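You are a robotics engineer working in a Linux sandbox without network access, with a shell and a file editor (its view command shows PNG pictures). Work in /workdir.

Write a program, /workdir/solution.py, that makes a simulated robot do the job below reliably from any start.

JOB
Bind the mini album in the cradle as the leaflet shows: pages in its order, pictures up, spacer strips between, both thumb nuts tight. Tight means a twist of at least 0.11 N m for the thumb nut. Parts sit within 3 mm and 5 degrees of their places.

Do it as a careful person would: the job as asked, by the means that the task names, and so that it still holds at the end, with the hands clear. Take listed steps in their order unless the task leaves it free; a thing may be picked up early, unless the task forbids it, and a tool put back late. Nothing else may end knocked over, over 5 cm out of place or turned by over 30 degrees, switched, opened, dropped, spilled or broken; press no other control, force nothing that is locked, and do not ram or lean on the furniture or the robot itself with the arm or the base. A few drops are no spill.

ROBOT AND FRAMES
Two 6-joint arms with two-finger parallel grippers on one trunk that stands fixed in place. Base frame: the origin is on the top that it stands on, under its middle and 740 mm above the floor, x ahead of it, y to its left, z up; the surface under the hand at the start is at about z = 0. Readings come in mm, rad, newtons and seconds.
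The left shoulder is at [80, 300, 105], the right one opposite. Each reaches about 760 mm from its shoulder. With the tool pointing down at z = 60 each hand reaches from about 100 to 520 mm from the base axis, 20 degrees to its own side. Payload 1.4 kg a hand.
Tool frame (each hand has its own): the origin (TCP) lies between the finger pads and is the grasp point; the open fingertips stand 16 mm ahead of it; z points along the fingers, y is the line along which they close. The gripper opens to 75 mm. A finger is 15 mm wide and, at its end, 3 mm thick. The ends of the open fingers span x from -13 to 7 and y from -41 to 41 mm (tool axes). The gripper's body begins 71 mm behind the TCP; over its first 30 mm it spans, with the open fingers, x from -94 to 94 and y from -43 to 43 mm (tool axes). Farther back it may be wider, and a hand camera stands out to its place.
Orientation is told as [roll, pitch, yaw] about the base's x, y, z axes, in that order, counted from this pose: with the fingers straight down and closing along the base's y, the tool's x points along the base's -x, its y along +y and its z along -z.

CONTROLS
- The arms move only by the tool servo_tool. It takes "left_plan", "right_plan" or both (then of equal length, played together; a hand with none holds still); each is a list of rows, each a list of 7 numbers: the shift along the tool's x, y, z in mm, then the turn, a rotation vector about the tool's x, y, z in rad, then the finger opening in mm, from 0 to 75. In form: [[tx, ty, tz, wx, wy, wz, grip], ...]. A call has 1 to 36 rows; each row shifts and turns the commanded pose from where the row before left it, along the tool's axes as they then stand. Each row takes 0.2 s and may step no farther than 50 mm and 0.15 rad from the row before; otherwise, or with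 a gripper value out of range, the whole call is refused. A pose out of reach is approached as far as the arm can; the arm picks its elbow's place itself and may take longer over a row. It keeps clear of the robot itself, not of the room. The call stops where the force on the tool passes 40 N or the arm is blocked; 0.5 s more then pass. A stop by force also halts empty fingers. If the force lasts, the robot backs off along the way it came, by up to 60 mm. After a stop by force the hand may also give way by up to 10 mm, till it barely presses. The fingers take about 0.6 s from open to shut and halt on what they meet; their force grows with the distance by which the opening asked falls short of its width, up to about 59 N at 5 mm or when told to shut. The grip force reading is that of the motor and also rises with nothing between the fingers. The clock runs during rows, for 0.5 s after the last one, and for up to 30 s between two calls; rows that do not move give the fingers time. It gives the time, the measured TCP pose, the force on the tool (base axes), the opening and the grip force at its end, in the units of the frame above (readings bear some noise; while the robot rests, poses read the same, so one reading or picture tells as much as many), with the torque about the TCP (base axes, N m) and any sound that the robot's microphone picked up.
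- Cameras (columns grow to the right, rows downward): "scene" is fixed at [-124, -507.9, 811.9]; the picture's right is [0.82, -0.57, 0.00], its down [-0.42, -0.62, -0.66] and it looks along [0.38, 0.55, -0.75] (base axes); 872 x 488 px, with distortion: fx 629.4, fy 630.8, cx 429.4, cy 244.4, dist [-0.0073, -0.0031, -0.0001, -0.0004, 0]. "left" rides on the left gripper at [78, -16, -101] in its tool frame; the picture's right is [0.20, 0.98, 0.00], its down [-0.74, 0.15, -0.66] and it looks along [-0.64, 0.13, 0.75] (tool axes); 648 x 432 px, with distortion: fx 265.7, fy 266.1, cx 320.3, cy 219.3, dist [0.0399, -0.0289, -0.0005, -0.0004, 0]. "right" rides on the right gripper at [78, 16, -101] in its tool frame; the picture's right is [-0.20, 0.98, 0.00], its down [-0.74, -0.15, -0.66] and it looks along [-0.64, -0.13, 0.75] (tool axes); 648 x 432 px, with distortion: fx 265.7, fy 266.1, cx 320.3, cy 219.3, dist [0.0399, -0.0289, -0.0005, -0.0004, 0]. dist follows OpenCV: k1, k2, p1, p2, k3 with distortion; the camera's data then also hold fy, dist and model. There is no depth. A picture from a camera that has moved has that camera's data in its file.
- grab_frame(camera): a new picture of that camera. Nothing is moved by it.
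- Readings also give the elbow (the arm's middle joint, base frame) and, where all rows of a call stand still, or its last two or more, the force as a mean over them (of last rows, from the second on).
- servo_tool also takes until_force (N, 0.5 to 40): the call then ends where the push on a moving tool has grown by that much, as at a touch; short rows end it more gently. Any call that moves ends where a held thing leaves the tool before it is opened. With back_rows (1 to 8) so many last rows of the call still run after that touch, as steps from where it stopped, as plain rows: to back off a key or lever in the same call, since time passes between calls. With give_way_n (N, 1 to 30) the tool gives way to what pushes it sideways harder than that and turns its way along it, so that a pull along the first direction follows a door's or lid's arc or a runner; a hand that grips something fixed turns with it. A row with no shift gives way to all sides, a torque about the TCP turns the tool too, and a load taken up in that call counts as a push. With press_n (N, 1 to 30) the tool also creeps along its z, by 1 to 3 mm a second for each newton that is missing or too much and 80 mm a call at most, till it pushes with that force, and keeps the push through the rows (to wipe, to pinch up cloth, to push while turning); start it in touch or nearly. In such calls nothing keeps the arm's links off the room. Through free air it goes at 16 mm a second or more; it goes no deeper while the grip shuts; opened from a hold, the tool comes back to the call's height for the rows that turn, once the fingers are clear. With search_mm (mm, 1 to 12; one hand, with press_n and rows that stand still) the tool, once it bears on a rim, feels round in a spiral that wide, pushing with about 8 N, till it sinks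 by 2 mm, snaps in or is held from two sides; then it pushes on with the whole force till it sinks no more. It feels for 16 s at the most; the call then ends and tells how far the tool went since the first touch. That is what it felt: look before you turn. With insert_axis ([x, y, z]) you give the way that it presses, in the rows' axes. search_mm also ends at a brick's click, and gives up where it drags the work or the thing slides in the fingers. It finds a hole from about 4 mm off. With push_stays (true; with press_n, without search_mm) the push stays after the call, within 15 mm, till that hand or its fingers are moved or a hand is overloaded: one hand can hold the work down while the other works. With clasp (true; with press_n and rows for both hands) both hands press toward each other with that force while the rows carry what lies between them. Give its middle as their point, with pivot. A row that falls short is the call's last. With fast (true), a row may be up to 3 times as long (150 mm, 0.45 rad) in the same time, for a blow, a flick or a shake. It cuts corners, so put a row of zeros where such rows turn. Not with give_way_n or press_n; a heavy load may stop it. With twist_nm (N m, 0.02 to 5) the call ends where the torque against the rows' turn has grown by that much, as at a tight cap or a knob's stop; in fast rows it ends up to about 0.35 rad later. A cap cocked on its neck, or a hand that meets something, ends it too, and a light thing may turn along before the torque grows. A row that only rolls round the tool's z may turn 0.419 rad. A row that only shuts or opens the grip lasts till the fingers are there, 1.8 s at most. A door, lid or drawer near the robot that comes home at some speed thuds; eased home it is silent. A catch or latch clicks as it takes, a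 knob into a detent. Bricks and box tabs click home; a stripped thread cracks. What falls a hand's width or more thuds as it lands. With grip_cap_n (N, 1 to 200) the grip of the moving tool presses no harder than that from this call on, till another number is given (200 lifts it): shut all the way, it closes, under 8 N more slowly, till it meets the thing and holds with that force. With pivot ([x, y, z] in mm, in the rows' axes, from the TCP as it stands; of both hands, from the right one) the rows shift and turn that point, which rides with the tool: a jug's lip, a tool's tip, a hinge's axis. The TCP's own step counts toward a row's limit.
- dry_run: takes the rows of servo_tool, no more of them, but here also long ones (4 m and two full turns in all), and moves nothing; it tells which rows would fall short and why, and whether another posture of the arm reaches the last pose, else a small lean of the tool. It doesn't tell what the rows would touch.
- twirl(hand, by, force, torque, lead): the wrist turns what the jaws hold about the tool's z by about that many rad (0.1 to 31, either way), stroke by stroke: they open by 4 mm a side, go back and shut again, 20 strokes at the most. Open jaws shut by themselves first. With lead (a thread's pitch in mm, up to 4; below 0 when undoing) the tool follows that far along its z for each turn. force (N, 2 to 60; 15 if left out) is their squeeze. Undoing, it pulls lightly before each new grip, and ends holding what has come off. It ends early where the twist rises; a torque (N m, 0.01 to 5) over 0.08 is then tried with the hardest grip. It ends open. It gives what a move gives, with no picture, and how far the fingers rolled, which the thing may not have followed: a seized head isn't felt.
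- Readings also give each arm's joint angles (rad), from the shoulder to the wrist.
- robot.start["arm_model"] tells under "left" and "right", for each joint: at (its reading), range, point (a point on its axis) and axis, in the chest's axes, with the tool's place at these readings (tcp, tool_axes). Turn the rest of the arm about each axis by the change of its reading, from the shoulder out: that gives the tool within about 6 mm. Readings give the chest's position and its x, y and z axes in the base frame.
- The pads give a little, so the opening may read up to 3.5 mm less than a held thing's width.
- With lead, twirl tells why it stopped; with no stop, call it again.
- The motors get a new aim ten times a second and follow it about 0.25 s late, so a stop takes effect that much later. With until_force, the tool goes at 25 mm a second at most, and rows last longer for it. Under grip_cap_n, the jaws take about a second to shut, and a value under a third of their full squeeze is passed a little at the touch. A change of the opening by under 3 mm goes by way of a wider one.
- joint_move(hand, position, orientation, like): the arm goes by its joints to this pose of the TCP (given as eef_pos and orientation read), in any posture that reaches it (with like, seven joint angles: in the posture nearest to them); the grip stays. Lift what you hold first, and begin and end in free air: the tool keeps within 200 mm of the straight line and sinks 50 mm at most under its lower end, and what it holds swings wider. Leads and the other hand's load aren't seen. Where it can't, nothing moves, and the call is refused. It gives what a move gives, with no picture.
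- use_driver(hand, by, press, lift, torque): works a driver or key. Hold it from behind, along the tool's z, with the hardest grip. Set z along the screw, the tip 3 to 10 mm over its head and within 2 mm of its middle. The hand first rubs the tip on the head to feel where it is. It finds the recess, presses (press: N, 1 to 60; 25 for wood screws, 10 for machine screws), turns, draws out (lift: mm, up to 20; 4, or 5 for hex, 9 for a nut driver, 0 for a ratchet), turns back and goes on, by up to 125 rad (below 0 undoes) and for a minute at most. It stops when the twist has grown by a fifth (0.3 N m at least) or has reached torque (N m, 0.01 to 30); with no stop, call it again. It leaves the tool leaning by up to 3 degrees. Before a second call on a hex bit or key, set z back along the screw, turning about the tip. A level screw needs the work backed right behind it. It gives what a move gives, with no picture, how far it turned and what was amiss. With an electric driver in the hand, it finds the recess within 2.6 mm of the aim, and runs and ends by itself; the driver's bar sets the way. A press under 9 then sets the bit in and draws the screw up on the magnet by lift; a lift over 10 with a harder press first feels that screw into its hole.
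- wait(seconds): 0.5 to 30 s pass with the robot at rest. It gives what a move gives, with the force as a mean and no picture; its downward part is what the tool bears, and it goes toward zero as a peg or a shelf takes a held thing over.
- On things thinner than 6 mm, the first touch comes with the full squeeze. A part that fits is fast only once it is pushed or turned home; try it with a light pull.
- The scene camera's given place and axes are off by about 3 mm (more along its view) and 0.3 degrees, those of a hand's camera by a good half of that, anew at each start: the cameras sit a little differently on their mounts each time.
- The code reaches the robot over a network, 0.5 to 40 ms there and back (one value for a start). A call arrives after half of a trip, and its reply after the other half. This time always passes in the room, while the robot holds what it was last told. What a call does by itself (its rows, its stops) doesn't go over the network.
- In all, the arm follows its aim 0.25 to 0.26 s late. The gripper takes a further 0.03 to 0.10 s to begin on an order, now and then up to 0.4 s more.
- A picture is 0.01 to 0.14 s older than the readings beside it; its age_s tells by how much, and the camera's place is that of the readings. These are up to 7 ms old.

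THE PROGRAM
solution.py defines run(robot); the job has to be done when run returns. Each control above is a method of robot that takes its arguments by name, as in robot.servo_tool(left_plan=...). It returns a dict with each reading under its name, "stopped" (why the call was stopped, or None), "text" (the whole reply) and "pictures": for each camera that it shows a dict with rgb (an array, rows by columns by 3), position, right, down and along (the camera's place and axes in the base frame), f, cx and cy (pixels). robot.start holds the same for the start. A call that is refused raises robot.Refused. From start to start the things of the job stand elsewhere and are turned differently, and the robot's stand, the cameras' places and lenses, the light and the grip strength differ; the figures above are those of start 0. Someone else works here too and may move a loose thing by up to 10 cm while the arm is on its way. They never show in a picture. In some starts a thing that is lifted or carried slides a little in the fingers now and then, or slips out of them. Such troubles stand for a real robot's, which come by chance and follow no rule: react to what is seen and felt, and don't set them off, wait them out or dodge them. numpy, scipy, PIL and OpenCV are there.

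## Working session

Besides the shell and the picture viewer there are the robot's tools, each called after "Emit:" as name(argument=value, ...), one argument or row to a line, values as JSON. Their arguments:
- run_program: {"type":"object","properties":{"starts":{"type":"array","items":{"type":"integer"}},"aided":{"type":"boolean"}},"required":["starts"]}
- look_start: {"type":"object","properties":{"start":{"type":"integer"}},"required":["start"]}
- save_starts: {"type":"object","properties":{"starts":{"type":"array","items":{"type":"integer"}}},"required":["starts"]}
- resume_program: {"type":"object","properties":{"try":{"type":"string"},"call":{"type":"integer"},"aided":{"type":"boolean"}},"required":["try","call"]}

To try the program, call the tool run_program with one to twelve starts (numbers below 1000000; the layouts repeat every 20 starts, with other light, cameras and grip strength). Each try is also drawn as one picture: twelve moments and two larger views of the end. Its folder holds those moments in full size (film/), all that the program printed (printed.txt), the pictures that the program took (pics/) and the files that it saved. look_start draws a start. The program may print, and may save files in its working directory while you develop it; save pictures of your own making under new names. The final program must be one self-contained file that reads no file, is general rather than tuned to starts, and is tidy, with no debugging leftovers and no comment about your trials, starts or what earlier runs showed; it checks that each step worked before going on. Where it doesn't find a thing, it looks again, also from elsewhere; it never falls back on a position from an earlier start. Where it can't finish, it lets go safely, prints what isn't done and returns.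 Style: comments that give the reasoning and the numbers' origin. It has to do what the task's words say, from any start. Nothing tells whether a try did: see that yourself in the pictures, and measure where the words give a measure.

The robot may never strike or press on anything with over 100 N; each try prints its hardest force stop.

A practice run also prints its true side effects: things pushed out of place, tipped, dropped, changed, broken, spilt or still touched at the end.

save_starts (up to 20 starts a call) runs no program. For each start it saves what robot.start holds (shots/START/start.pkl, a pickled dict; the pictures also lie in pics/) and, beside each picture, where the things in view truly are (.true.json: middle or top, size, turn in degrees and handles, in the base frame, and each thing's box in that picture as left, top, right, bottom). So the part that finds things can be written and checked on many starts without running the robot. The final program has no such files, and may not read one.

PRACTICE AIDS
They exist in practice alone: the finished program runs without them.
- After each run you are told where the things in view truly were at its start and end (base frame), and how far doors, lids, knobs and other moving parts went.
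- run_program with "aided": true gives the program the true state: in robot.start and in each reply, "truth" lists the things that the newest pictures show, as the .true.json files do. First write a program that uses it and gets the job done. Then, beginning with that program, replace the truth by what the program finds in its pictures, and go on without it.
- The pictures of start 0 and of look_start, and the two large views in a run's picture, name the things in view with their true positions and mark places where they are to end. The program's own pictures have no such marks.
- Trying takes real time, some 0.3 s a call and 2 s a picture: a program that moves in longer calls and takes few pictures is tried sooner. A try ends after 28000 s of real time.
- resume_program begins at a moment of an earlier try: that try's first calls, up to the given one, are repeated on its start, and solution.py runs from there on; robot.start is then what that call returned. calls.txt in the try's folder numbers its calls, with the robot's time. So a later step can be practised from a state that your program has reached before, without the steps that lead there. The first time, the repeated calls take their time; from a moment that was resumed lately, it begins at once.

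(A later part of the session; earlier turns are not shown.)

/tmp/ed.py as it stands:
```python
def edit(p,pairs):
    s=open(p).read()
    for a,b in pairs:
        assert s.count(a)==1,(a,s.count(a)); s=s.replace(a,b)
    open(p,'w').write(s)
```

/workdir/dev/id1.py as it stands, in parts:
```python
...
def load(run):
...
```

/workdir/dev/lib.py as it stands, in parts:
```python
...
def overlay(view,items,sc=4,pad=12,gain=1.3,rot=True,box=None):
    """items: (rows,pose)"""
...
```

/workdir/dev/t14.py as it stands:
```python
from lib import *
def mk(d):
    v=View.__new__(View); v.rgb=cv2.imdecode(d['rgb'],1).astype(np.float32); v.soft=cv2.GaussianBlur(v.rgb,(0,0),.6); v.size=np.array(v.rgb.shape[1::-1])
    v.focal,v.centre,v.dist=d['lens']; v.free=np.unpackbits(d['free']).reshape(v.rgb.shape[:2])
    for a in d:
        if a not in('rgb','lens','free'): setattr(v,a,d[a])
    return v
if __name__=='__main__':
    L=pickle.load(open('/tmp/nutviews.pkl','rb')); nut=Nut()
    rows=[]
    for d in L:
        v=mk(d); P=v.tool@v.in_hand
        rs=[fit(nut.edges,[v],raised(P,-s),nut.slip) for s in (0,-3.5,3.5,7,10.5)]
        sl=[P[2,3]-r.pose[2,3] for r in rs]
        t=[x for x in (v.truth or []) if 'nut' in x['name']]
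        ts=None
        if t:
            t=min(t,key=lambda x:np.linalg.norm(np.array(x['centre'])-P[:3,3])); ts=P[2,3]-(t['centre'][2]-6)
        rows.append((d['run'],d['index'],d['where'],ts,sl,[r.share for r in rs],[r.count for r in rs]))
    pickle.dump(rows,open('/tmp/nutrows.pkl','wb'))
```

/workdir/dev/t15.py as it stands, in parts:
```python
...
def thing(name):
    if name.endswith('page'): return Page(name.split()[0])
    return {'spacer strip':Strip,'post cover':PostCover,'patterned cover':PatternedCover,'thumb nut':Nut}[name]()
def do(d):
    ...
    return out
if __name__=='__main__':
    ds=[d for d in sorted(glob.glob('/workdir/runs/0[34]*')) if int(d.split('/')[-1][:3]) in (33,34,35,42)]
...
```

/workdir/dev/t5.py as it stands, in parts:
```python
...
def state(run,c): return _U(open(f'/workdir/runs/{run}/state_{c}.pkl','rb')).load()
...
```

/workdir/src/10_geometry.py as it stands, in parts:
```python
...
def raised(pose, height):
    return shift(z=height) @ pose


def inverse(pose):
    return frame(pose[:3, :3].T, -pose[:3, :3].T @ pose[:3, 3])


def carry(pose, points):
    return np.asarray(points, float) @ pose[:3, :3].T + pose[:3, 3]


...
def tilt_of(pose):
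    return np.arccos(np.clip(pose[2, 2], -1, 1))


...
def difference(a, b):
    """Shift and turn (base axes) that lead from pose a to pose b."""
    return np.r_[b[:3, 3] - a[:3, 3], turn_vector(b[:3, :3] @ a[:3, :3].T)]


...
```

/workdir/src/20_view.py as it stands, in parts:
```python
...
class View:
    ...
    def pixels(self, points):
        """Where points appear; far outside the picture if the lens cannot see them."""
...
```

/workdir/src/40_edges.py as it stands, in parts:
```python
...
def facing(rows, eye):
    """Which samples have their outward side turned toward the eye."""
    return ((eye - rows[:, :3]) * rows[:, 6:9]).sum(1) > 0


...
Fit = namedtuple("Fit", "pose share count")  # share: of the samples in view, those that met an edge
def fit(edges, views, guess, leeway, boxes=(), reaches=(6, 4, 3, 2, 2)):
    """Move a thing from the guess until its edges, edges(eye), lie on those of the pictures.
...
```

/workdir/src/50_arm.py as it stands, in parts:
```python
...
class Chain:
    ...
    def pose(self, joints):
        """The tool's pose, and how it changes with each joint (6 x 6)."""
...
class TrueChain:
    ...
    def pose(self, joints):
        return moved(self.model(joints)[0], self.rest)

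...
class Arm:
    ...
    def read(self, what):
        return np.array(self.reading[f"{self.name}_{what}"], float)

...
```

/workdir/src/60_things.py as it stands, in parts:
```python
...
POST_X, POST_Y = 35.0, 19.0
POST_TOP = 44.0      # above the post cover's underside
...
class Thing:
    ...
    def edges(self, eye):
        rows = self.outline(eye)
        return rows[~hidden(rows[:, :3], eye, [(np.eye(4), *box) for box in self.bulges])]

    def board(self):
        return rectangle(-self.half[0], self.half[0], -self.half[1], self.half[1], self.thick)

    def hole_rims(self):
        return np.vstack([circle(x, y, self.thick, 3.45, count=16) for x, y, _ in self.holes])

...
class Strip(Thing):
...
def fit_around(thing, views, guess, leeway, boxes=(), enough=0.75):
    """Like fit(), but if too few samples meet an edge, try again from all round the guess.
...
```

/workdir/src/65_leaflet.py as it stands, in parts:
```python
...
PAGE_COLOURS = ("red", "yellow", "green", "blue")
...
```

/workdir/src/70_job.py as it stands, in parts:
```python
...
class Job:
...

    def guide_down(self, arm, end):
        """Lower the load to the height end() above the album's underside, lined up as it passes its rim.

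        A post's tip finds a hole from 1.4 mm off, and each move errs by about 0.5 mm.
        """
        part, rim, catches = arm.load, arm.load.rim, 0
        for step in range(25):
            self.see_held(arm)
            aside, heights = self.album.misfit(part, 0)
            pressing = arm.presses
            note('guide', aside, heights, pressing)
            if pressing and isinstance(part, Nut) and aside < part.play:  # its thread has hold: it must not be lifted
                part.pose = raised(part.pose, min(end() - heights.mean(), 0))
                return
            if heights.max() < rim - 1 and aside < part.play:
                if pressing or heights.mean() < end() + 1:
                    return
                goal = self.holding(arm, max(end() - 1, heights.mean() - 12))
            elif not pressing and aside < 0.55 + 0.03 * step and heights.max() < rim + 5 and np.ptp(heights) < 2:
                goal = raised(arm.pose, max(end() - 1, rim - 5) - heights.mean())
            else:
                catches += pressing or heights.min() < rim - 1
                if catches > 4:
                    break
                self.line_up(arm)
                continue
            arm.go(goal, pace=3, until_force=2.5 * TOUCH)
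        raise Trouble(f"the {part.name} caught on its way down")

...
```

View /tmp/o.png

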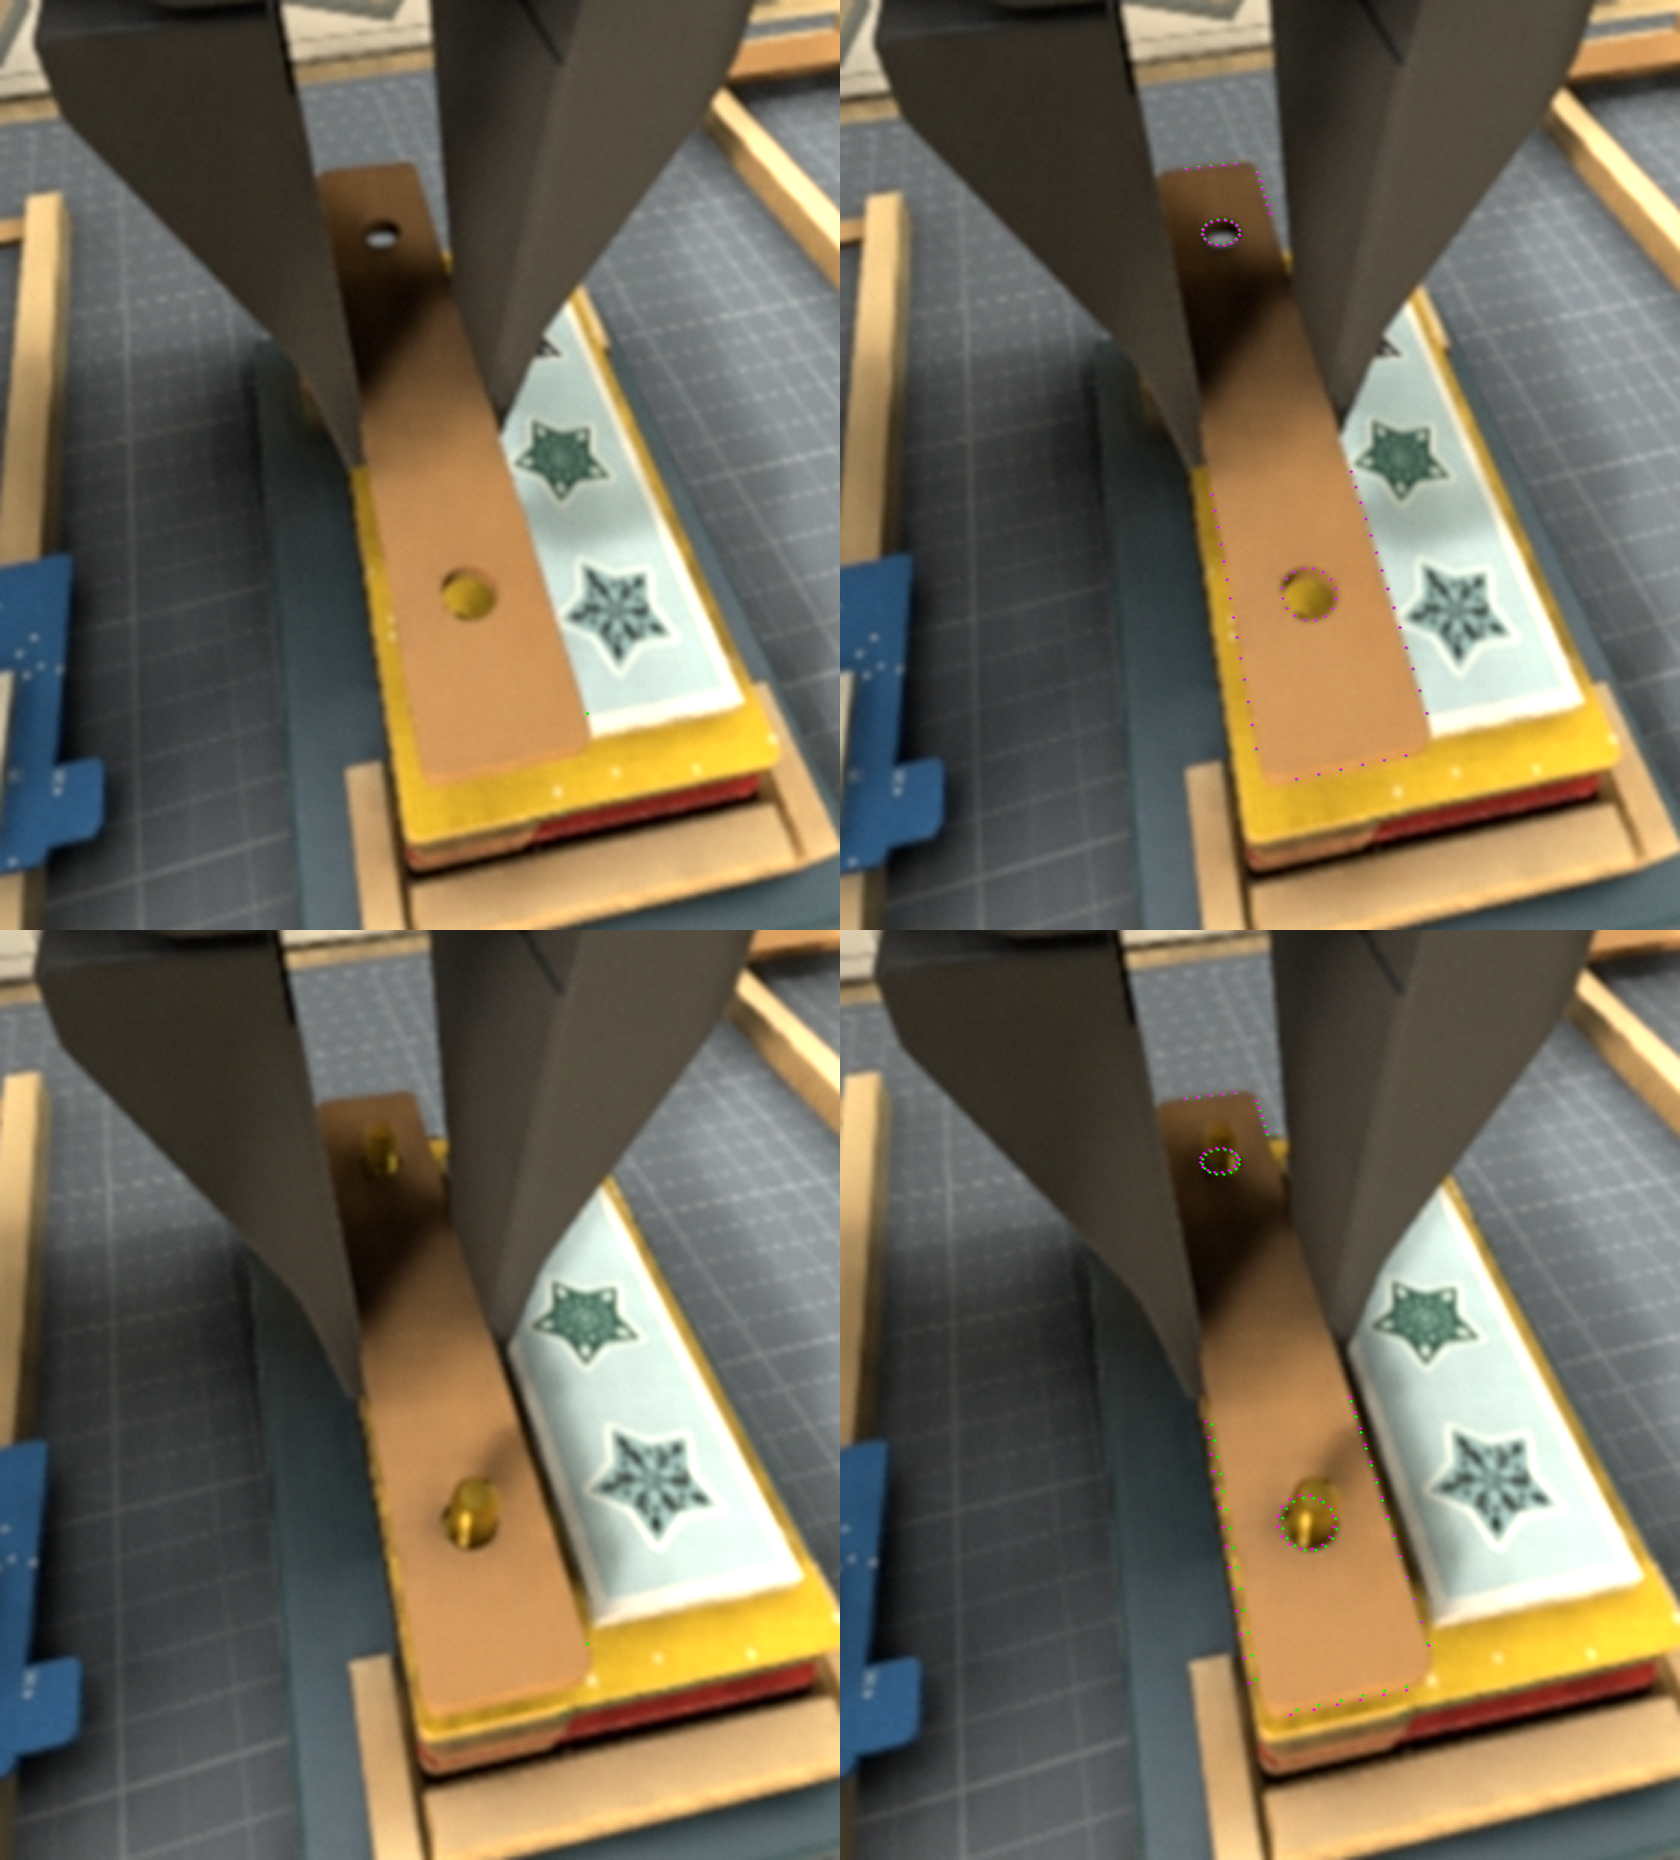

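```bash
cd /workdir/dev; export PYTHONPATH=$PYTHONPATH:/workdir/dev; ls ../runs | cut -c1-3 | uniq -c | tail -16; cat > t22.py <<'E'
from t14 import *
from t15 import thing
import os
os.makedirs('/tmp/seq',exist_ok=True)
n=0
for d in sorted(glob.glob('/workdir/runs/0*')):
    run=d.split('/')[-1]
    if int(run[:3]) not in (35,42,46,47): continue
    L=sum((pickle.load(open(f,'rb')) for f in sorted(glob.glob(d+'/views*.pkl'))),[])
    seqs=[]
    for k,x in enumerate(L):
        if not x['where'].startswith('see_held') or 'nut' in x['load']: continue
        x['index']=k
        if x['where']=='see_held<take':
            seqs.append([]); x['before']=L[k-1]
        if seqs: seqs[-1].append(x)
    pickle.dump(seqs,open(f'/tmp/seq/{run}.pkl','wb')); n+=sum(map(len,seqs))
print(n)
E
time python t22.py; du -sh /tmp/seq; df -h /tmp | tail -1
```

```text
      1 029
      1 030
      1 031
      8 032
      8 033
      6 034
      8 035
      8 039
      1 040
      1 041
     12 042
      3 043
      1 044
      2 045
     12 046
     12 047
4041
1.9G	/tmp/seq
/dev/vda        252G   25G   57G  30% /
real	0m11.324s
user	0m3.006s
sys	0m3.934s
```

```bash
cd /workdir/dev; export PYTHONPATH=$PYTHONPATH:/workdir/dev; export OMP_NUM_THREADS=1 OPENBLAS_NUM_THREADS=1; cat > t23.py <<'E'
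from t14 import *
from t15 import thing
from multiprocessing import Pool
cv2.setNumThreads(1)
def old(part,v,st):
    guess,enough=v.tool@st['in_hand'],st['share']-.04
    r=fit_around(part,[v],guess,part.slip,enough=enough)
    if r.share<enough:
        l=fit_around(part,[v],raised(guess,-7.5),part.slip,enough=enough); r=l if l.share>r.share+.08 else r
    return r
def first(part,v,st): return Fit(v.tool@st['in_hand'],1,99)
def single(lee):
    def f(part,v,st): return fit(part.edges,[v],v.tool@st['in_hand'],lee)
    return f
exec(open('/workdir/dev/t23v.py').read())
def do(a):
    f,name=a
    out=[]
    for j,seq in enumerate(pickle.load(open(f,'rb'))):
        part=thing(seq[0]['load']); st=dict(in_hand=seq[0]['in_hand'],share=1.0,n=0,before=seq[0]['before'],first=seq[0]['in_hand'])
        for x in seq:
            v=mk(x); r=VAR[name](part,v,st)
            new=inverse(v.tool)@r.pose; ch=difference(st['in_hand'],new)
            st['in_hand'],st['share']=new,r.share; st['n']+=1
            key=part.name if 'cover' in part.name else part.name.split()[-1]
            c=carry(r.pose,(0,0,part.height/2))
            t=[t for t in (v.truth or []) if t['name'].endswith(key)]
            t=min(t,key=lambda t:np.linalg.norm(np.array(t['centre'])-c)) if t else None
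            e=c-t['centre'] if t else np.full(3,np.nan)
            out.append(dict(run=f.split('/')[-1][:-4],seq=j,k=x['index'],name=part.name,where=x['where'][9:],e=e,R=v.tool[:3,:3],share=r.share,count=r.count,ch=ch,
                 tilt=np.degrees(tilt_of(r.pose))-(t['tilt'] if t else np.nan),hand=new,z=r.pose[2,3],h=x['h']))
    return out
def report(R,worst=6):
    for run in set(r['run'] for r in R):
        g=[r for r in R if r['run']==run and r['where']=='guide_down' and np.linalg.norm(r['e'])<20]
        if not g: continue
        o=OFF.get(run) if run in OFF else np.median([r['e'] for r in g if 'page' in r['name']] or [r['e'] for r in g],0)
        OFF[run]=o
        for r in g: r['d']=(r['e']-o)@r['R']
    for kind in ('strip','page','post cover','patterned'):
        g=[r for r in R if kind in r['name'] and 'd' in r]; D=np.array([r['d'] for r in g])
        print(' %-11s n=%d mean'%(kind,len(g)),D.mean(0),'sd',D.std(0),'|x|>1.2: %d >2: %d  |z|>2: %d  |y|>1.2: %d  tilt>1.5: %d share<.65: %d'%((abs(D[:,0])>1.2).sum(),(abs(D[:,0])>2).sum(),(abs(D[:,2])>2).sum(),(abs(D[:,1])>1.2).sum(),sum(abs(r['tilt'])>1.5 for r in g),sum(r['share']<.65 for r in g)))
    g=sorted((r for r in R if 'd' in r),key=lambda r:-np.linalg.norm(r['d']*(1,1,.6))); seen=set()
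    for r in g:
        if (r['run'],r['seq']) in seen: continue
        seen.add((r['run'],r['seq'])); print('   ',r['run'],r['k'],r['name'],r['d'],'tilt %.1f share %.2f'%(r['tilt'],r['share']))
        if len(seen)>=worst: break
if __name__=='__main__':
    import os,time
    OFF=pickle.load(open('/tmp/off.pkl','rb')) if os.path.exists('/tmp/off.pkl') else {}
    for name in sys.argv[1:]:
        t=time.time()
        with Pool(2) as p: R=sum(p.map(do,[(f,name) for f in sorted(glob.glob('/tmp/seq/*.pkl'))],1),[])
        print(name,'%.0fs'%(time.time()-t)); report(R); pickle.dump(R,open(f'/tmp/R_{name}.pkl','wb')); pickle.dump(OFF,open('/tmp/off.pkl','wb'))
E
cat > t23v.py <<'E'
VAR={'old':old,'first':first}
E
time python t23.py old first
```

```text
old 485s
 strip       n=1511 mean [ 3.05  0.24 -0.39] sd [3.44 0.38 1.02] |x|>1.2: 1494 >2: 1492  |z|>2: 79  |y|>1.2: 24  tilt>1.5: 75 share<.65: 0
 page        n=1035 mean [-0.   -0.01  0.  ] sd [0.31 0.28 0.33] |x|>1.2: 0 >2: 0  |z|>2: 0  |y|>1.2: 0  tilt>1.5: 0 share<.65: 0
 post cover  n=374 mean [ 4.31  0.24 -0.12] sd [2.19 0.34 0.52] |x|>1.2: 374 >2: 374  |z|>2: 0  |y|>1.2: 0  tilt>1.5: 6 share<.65: 1
 patterned   n=198 mean [3.92 0.17 0.17] sd [2.19 0.31 0.45] |x|>1.2: 198 >2: 198  |z|>2: 0  |y|>1.2: 0  tilt>1.5: 0 share<.65: 0
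    046_start43 24 post cover [ 6.64  0.76 -1.48] tilt -1.6 share 0.69
    046_start43 36 spacer strip [ 6.26  0.42 -1.21] tilt -0.7 share 1.00
    047_start73 22 post cover [ 6.28  0.34 -0.3 ] tilt -0.7 share 0.79
    047_start64 26 post cover [ 6.15  0.59 -0.98] tilt 0.1 share 0.78
    035_start44 21 post cover [ 6.08  1.01 -0.94] tilt -0.2 share 0.82
    042_start43 74 spacer strip [ 6.11  0.5  -1.12] tilt 0.0 share 0.93
first 28s
 strip       n=1511 mean [2.71 0.12 0.2 ] sd [3.7  0.32 0.89] |x|>1.2: 1511 >2: 1511  |z|>2: 73  |y|>1.2: 0  tilt>1.5: 15 share<.65: 0
 page        n=1035 mean [ 0.05 -0.01 -0.31] sd [0.55 0.3  1.68] |x|>1.2: 32 >2: 0  |z|>2: 110  |y|>1.2: 0  tilt>1.5: 64 share<.65: 0
 post cover  n=374 mean [ 3.95  0.08 -0.93] sd [2.33 0.31 2.59] |x|>1.2: 369 >2: 354  |z|>2: 59  |y|>1.2: 0  tilt>1.5: 98 share<.65: 0
 patterned   n=198 mean [ 3.7   0.11 -0.16] sd [2.25 0.3  1.68] |x|>1.2: 198 >2: 198  |z|>2: 23  |y|>1.2: 0  tilt>1.5: 14 share<.65: 0
    046_start25 33 post cover [ 7.12  0.44 -0.27] tilt 7.3 share 1.00
    047_start79 72 spacer strip [-6.58  0.56  0.88] tilt 0.3 share 1.00
    047_start79 24 post cover [-6.55  0.49  0.67] tilt 0.9 share 1.00
    047_start76 143 patterned cover [ 5.    0.06 -6.9 ] tilt 1.0 share 1.00
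    047_start79 35 spacer strip [-6.35 -0.1   1.6 ] tilt 0.2 share 1.00
    047_start79 106 spacer strip [-6.29  0.4   1.25] tilt -0.7 share 1.00
real	8m35.240s
user	14m51.863s
sys	0m7.991s
```

```bash
cd /workdir/dev; export PYTHONPATH=$PYTHONPATH:/workdir/dev; export OMP_NUM_THREADS=1 OPENBLAS_NUM_THREADS=1; cat > /tmp/a.py <<'E'
from t23 import *
R=pickle.load(open('/tmp/R_old.pkl','rb'))
A=[]
for run in sorted(set(r['run'] for r in R)):
    g=[r for r in R if r['run']==run and r['where']=='guide_down' and np.linalg.norm(r['e'])<20]
    c=[r['e'] for r in g if 'cover' in r['name']]
    if not c: continue
    o=np.median(c,0)
    for col in PAGE_COLOURS:
        d=[(r['e']-o)@(r['R']@r['hand'][:3,:3]) for r in g if col in r['name']]
        if d: A.append((col,np.median(d,0)))
for col in PAGE_COLOURS: print(col,np.median([a for c,a in A if c==col],0),np.std([a for c,a in A if c==col],0))
E
python /tmp/a.py
```

```text
red [-4.71  0.21 -0.01] [0.39 0.25 0.27]
yellow [-4.68  0.25 -0.09] [0.33 0.23 0.27]
green [-4.72  0.23 -0.01] [0.41 0.25 0.25]
blue [-4.69  0.2  -0.  ] [0.4  0.19 0.29]
```

```bash
cd /workdir/dev; export PYTHONPATH=$PYTHONPATH:/workdir/dev; export OMP_NUM_THREADS=1 OPENBLAS_NUM_THREADS=1; python - <<'E'
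exec(open('/tmp/ed.py').read())
edit('t23.py',[("def report(R,worst=6):\n","""def report(R,worst=6):
    for r in R:
        if 'page' in r['name'] and not r.get('fixed'): r['e']=r['e']+(r['R']@r['hand'][:3,:3])@(5,0,0); r['fixed']=1
"""),("np.median([r['e'] for r in g if 'page' in r['name']] or [r['e'] for r in g],0)","np.median([r['e'] for r in g if 'strip' not in r['name']],0)")])
E
rm /tmp/off.pkl; cat > /tmp/a.py <<'E'
import t23
from t23 import *
t23.OFF={}
for n in ('old','first'):
    R=pickle.load(open(f'/tmp/R_{n}.pkl','rb')); print(n); report(R,10); pickle.dump(R,open(f'/tmp/R_{n}.pkl','wb'))
pickle.dump(t23.OFF,open('/tmp/off.pkl','wb'))
E
python /tmp/a.py
```

```text
old
 strip       n=1511 mean [ 0.02  0.17 -0.29] sd [0.86 0.37 1.  ] |x|>1.2: 84 >2: 45  |z|>2: 70  |y|>1.2: 22  tilt>1.5: 75 share<.65: 0
 page        n=1035 mean [-0.03  0.04  0.02] sd [0.33 0.29 0.33] |x|>1.2: 0 >2: 0  |z|>2: 0  |y|>1.2: 0  tilt>1.5: 0 share<.65: 0
 post cover  n=374 mean [-0.04  0.13 -0.13] sd [0.53 0.31 0.4 ] |x|>1.2: 10 >2: 0  |z|>2: 0  |y|>1.2: 0  tilt>1.5: 6 share<.65: 1
 patterned   n=198 mean [-0.38  0.09  0.23] sd [0.39 0.29 0.34] |x|>1.2: 2 >2: 0  |z|>2: 0  |y|>1.2: 0  tilt>1.5: 0 share<.65: 0
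    047_start79 152 spacer strip [ 6.94  2.   -6.52] tilt -1.4 share 0.74
    047_start59 123 spacer strip [ 2.23 -0.03 -5.68] tilt 3.0 share 0.72
    047_start59 98 spacer strip [ 3.14  0.53 -4.02] tilt -0.6 share 0.83
    047_start72 159 spacer strip [ 2.79  0.94 -4.3 ] tilt -1.1 share 0.90
    047_start59 35 spacer strip [ 2.69  0.12 -3.19] tilt 0.5 share 0.87
    047_start59 150 spacer strip [ 2.4  -0.12 -3.44] tilt -0.9 share 0.90
    047_start72 38 spacer strip [ 2.3  -0.16 -3.35] tilt 2.2 share 0.82
    047_start79 41 spacer strip [ 2.11  0.3  -3.36] tilt 1.3 share 0.78
    047_start75 40 spacer strip [ 0.2   0.95 -4.43] tilt 0.6 share 0.84
    047_start79 80 spacer strip [ 0.69  0.97 -3.4 ] tilt 0.2 share 0.81
first
 strip       n=1511 mean [-0.32  0.05  0.3 ] sd [0.67 0.31 0.82] |x|>1.2: 144 >2: 13  |z|>2: 67  |y|>1.2: 0  tilt>1.5: 15 share<.65: 0
 page        n=1035 mean [ 0.02  0.03 -0.29] sd [0.54 0.29 1.66] |x|>1.2: 23 >2: 0  |z|>2: 110  |y|>1.2: 0  tilt>1.5: 64 share<.65: 0
 post cover  n=374 mean [-0.4  -0.02 -0.94] sd [1.01 0.3  2.8 ] |x|>1.2: 64 >2: 30  |z|>2: 59  |y|>1.2: 0  tilt>1.5: 98 share<.65: 0
 patterned   n=198 mean [-0.59  0.04 -0.1 ] sd [0.62 0.29 1.76] |x|>1.2: 40 >2: 1  |z|>2: 24  |y|>1.2: 0  tilt>1.5: 14 share<.65: 0
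    042_start43 50 post cover [-3.64 -0.23 -9.21] tilt 8.2 share 1.00
    047_start69 49 red page [ 0.11  0.17 -8.78] tilt 3.9 share 1.00
    047_start61 23 post cover [-2.34 -0.32 -6.73] tilt 6.3 share 1.00
    035_start35 46 red page [-0.42  0.46 -7.3 ] tilt 2.0 share 1.00
    046_start35 99 yellow page [ 0.38  0.17 -7.31] tilt 1.7 share 1.00
    047_start76 139 patterned cover [-0.45 -0.23 -7.08] tilt 1.0 share 1.00
    046_start36 44 red page [-0.59  0.11 -5.83] tilt 1.6 share 1.00
    035_start42 98 yellow page [ 1.17  0.3  -5.49] tilt 2.6 share 1.00
    042_start51 106 yellow page [ 0.85 -0.47 -5.45] tilt 0.3 share 1.00
    046_start25 176 spacer strip [ 2.35 -0.09  3.14] tilt -0.1 share 1.00
```

```bash
cd /workdir/dev; export PYTHONPATH=$PYTHONPATH:/workdir/dev; cat > /tmp/a.py <<'E'
from t14 import *
from PIL import Image
ims=[]
for run,k in (('047_start59',35),('047_start72',38),('047_start75',40)):
    seq=[s for s in pickle.load(open(f'/tmp/seq/{run}.pkl','rb')) if s[0]['index']<=k<=s[-1]['index']][0]
    x=[x for x in seq if x['index']==k][0]; v=mk(x); part=Strip(); A=v.tool@seq[0]['in_hand']
    e=part.edges(carry(inverse(A),v.eye)); lo=e.copy(); lo[:,2]=0
    uv=v.pixels(carry(A,e[:,:3])); c=uv.mean(0); box=(int(c[0]-55),int(uv[:,1].min()-10),int(c[0]+55),int(uv[:,1].min()+220))
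    ims.append(np.hstack([overlay(v,[(e[:1],A)],sc=4,box=box,gain=1.5),overlay(v,[(e,A),(lo,A)],sc=4,box=box,gain=1.5)])[:,60:-60])
Image.fromarray(np.hstack(ims)).save('/tmp/o.png')
E
python /tmp/a.py
```

```text
(no output)
```

View /tmp/o.png

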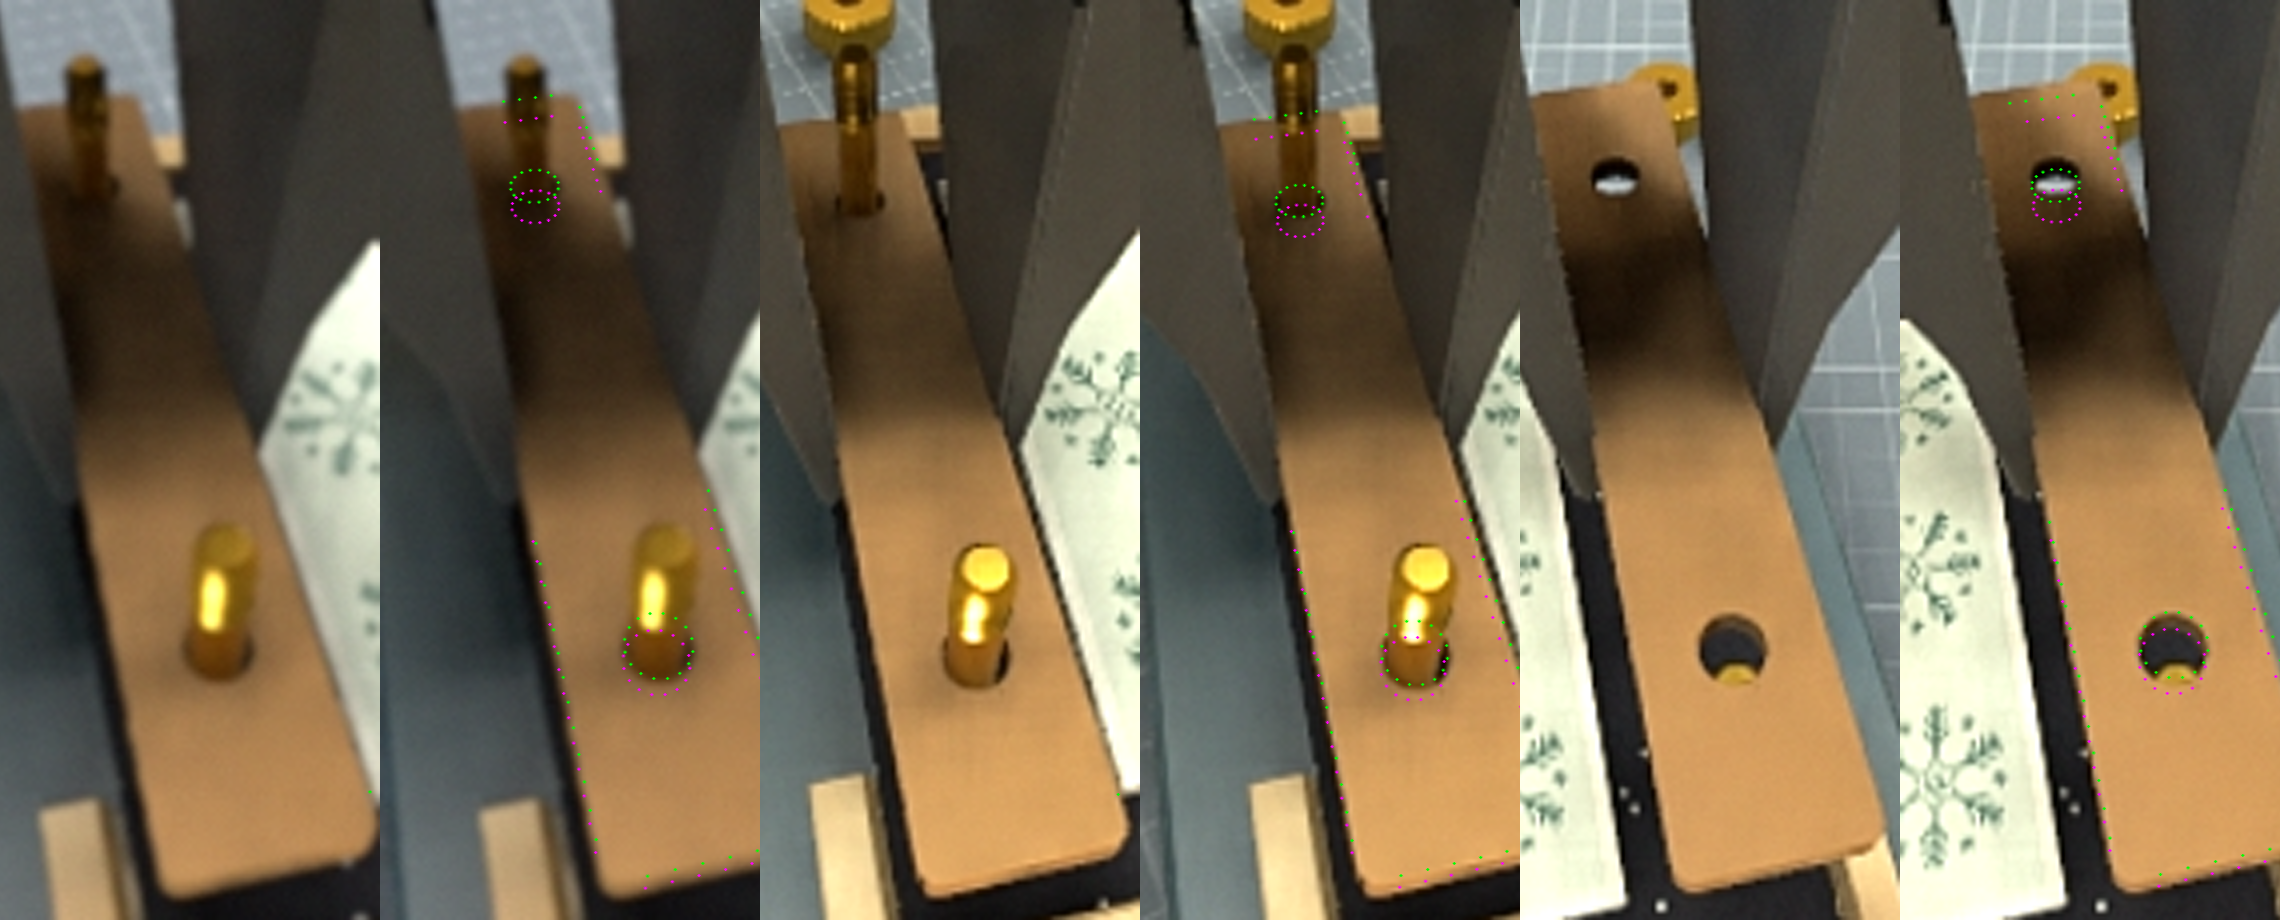

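```bash
cd /workdir/dev; export PYTHONPATH=$PYTHONPATH:/workdir/dev; export OMP_NUM_THREADS=1 OPENBLAS_NUM_THREADS=1; cat t5.py | head -20; cat > /tmp/a.py <<'E'
from t5 import *
import os
os.makedirs('/tmp/seqs',exist_ok=True)
for f in sorted(glob.glob('/tmp/seq/*.pkl')):
    run=f.split('/')[-1][:-4]; seqs=pickle.load(open(f,'rb'))
    calls=sorted(int(p.split('_')[-1][:-4]) for p in glob.glob(f'/workdir/runs/{run}/state_*.pkl')); cache={}
    for s in seqs:
        c=[c for c in calls if c>=s[-1]['call']]
        c=c[0] if c else calls[-1]
        if c not in cache: cache[c]=state(run,c).album.pose
        for x in s: x['album']=cache[c] if s[0]['load']!='post cover' else None
    pickle.dump(seqs,open(f,'wb'))
    pickle.dump([s for s in seqs if 'strip' in s[0]['load']],open(f'/tmp/seqs/{run}.pkl','wb'))
E
python /tmp/a.py
```

```text
from lib import *
import pickle
exec(open('/workdir/dev/hooks.py').read().split("ROBOT = None")[0])
class _U(pickle.Unpickler):
    def persistent_load(self, pid): return None if pid in('@robot','@none') else globals()[pid]
def state(run,c): return _U(open(f'/workdir/runs/{run}/state_{c}.pkl','rb')).load()
if __name__=='__main__':
    run='032_start20'; job=state(run,313); V=loadviews(run,{135,139,140,142})
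    A=job.album; top=A.parts[-1]; print(A.pose, job.mat)
    ims=[]
    for k in (135,139,140,142):
        v=V[k]; print(k,v.eye,v.tool[:3,3]); 
        if k==139: print([ (t['name'],t['centre'],t['yaw'],t['tilt'],t['foot_top_z']) for t in v.truth if 'cover' in t['name'] or 'cradle' in t['name'] or 'nut' in t['name']])
        nut=job.nuts[0]; pn=A.pose@shift(35,19,41); pt=A.place_of(top,32.6)
        items=[(top.edges(carry(inverse(pt),v.eye)),pt),(A.marks(carry(inverse(A.pose),v.eye),35),A.pose),(nut.edges(carry(inverse(pn),v.eye)),pn)]
        im=overlay(v,items,sc=3); ims.append(im); print(im.shape)
    h=max(i.shape[0] for i in ims); w=max(i.shape[1] for i in ims)
    ims=[np.pad(i,((0,h-i.shape[0]),(0,w-i.shape[1]),(0,0))) for i in ims]
    cv2.imwrite('/workdir/pics/t5.png',np.vstack([np.hstack(ims[:2]),np.hstack(ims[2:])])[...,::-1])
```

```bash
cd /workdir/dev; export PYTHONPATH=$PYTHONPATH:/workdir/dev; export OMP_NUM_THREADS=1 OPENBLAS_NUM_THREADS=1; sed -i "s#glob.glob('/tmp/seq/\*.pkl')#glob.glob(os.environ.get('SEQ','/tmp/seqs')+'/*.pkl')#; s#g=\[r for r in R if kind in r\['name'\] and 'd' in r\]; D=#g=[r for r in R if kind in r['name'] and 'd' in r]\n        if not g: continue\n        D=#" t23.py; cat > t23v.py <<'E'
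def posts(v):
    if v.album is None: return ()
    return [(v.album,(x-3.3,POST_Y-3.3,0),(x+3.3,POST_Y+3.3,POST_TOP+.5)) for x in (-POST_X,POST_X)]
class Strip2(Strip):
    def outline(self, eye):
        b=self.board(); b[facing(b,eye),2]=self.zz
        return np.vstack([b,self.hole_rims()])
def V(slip,margin=.08,box=True,still=None,zz=None,reaches=(6,4,3,2,2),anchor=False):
    def f(part,v,st):
        if zz is not None and 'strip' in part.name: part=Strip2(); part.zz=zz
        B=posts(v) if box else ()
        h=st['in_hand'].copy()
        if anchor: h[0,3]=st['first'][0,3]
        guess,enough=v.tool@h,st['share']-.04
        r=fit(part.edges,[v],guess,still or slip,B,reaches=reaches)
        if r.share<enough:
            l=max((fit_around(part,[v],raised(guess,-d),slip,B,enough=enough) for d in (0,7.5)),key=lambda r:r.share)
            r=l if l.share>r.share+margin else r
        return r
    return f
S=(.3,.3,3,.01,.08,.01)
VAR={'old':old,'first':first,
 'a':V(S),'b':V(S,zz=0.4),'c':V(S,still=(.2,.2,.5,.005,.01,.005),reaches=(3,2,2)),'d':V(S,anchor=True),
}
E
time python t23.py a b c d
```

```text
a 74s
 strip       n=1511 mean [-0.13  0.14 -0.1 ] sd [0.52 0.32 0.53] |x|>1.2: 29 >2: 0  |z|>2: 8  |y|>1.2: 0  tilt>1.5: 8 share<.65: 0
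    046_start25 129 spacer strip [ 0.45 -0.53 -3.83] tilt 3.9 share 0.91
    042_start8 121 spacer strip [ 1.8  -0.59 -1.49] tilt 0.9 share 0.90
    046_start25 174 spacer strip [ 1.91  0.07 -1.33] tilt -0.3 share 0.88
    047_start59 149 spacer strip [ 1.59 -0.35 -1.91] tilt -1.2 share 0.91
    047_start59 35 spacer strip [ 1.59 -0.17 -1.9 ] tilt 0.1 share 0.79
    046_start42 84 spacer strip [-0.86 -0.24 -2.56] tilt 2.5 share 0.84
b 56s
 strip       n=1511 mean [-0.32  0.04  0.31] sd [0.48 0.31 0.51] |x|>1.2: 29 >2: 3  |z|>2: 3  |y|>1.2: 0  tilt>1.5: 15 share<.65: 0
    042_start8 121 spacer strip [ 2.66 -0.31 -0.4 ] tilt 1.6 share 0.73
    046_start25 174 spacer strip [ 2.23  0.09 -2.22] tilt 0.0 share 0.71
    035_start35 109 spacer strip [-1.84  0.04  0.91] tilt 0.4 share 0.95
    047_start79 171 spacer strip [-1.07  0.45  2.09] tilt 1.3 share 0.87
    042_start51 134 spacer strip [-1.5  -0.45  0.89] tilt -0.0 share 1.00
    046_start55 119 spacer strip [-1.54  0.34 -0.01] tilt -0.1 share 0.98
c 54s
 strip       n=1511 mean [-0.22  0.12  0.06] sd [0.51 0.32 0.48] |x|>1.2: 43 >2: 0  |z|>2: 0  |y|>1.2: 0  tilt>1.5: 2 share<.65: 0
    042_start8 121 spacer strip [ 1.96 -0.61 -1.77] tilt 1.1 share 0.87
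    046_start25 174 spacer strip [ 1.99  0.07 -1.49] tilt -0.3 share 0.87
    046_start55 119 spacer strip [-1.78  0.41 -0.16] tilt 0.1 share 0.98
    046_start55 27 spacer strip [-1.75  0.02  0.6 ] tilt -0.4 share 0.89
    042_start51 134 spacer strip [-1.51 -0.42  0.92] tilt -0.0 share 0.95
    035_start42 31 spacer strip [-1.52  0.02  0.93] tilt -0.4 share 0.95
d 70s
 strip       n=1511 mean [-0.26  0.11  0.03] sd [0.59 0.32 0.69] |x|>1.2: 82 >2: 6  |z|>2: 14  |y|>1.2: 0  tilt>1.5: 26 share<.65: 1
    046_start25 129 spacer strip [ 0.71 -0.57 -4.37] tilt 3.5 share 0.88
    042_start8 121 spacer strip [ 2.52 -0.57 -1.35] tilt 0.1 share 0.82
    046_start25 174 spacer strip [ 2.12  0.02 -1.74] tilt -0.2 share 0.88
    047_start79 142 spacer strip [-1.68 -0.17  1.84] tilt 0.8 share 0.82
    042_start51 134 spacer strip [-1.77 -0.47  1.24] tilt 0.2 share 0.92
    047_start59 36 spacer strip [-0.05  0.14 -3.19] tilt 3.3 share 0.82
real	4m16.940s
user	7m37.463s
sys	0m9.947s
```

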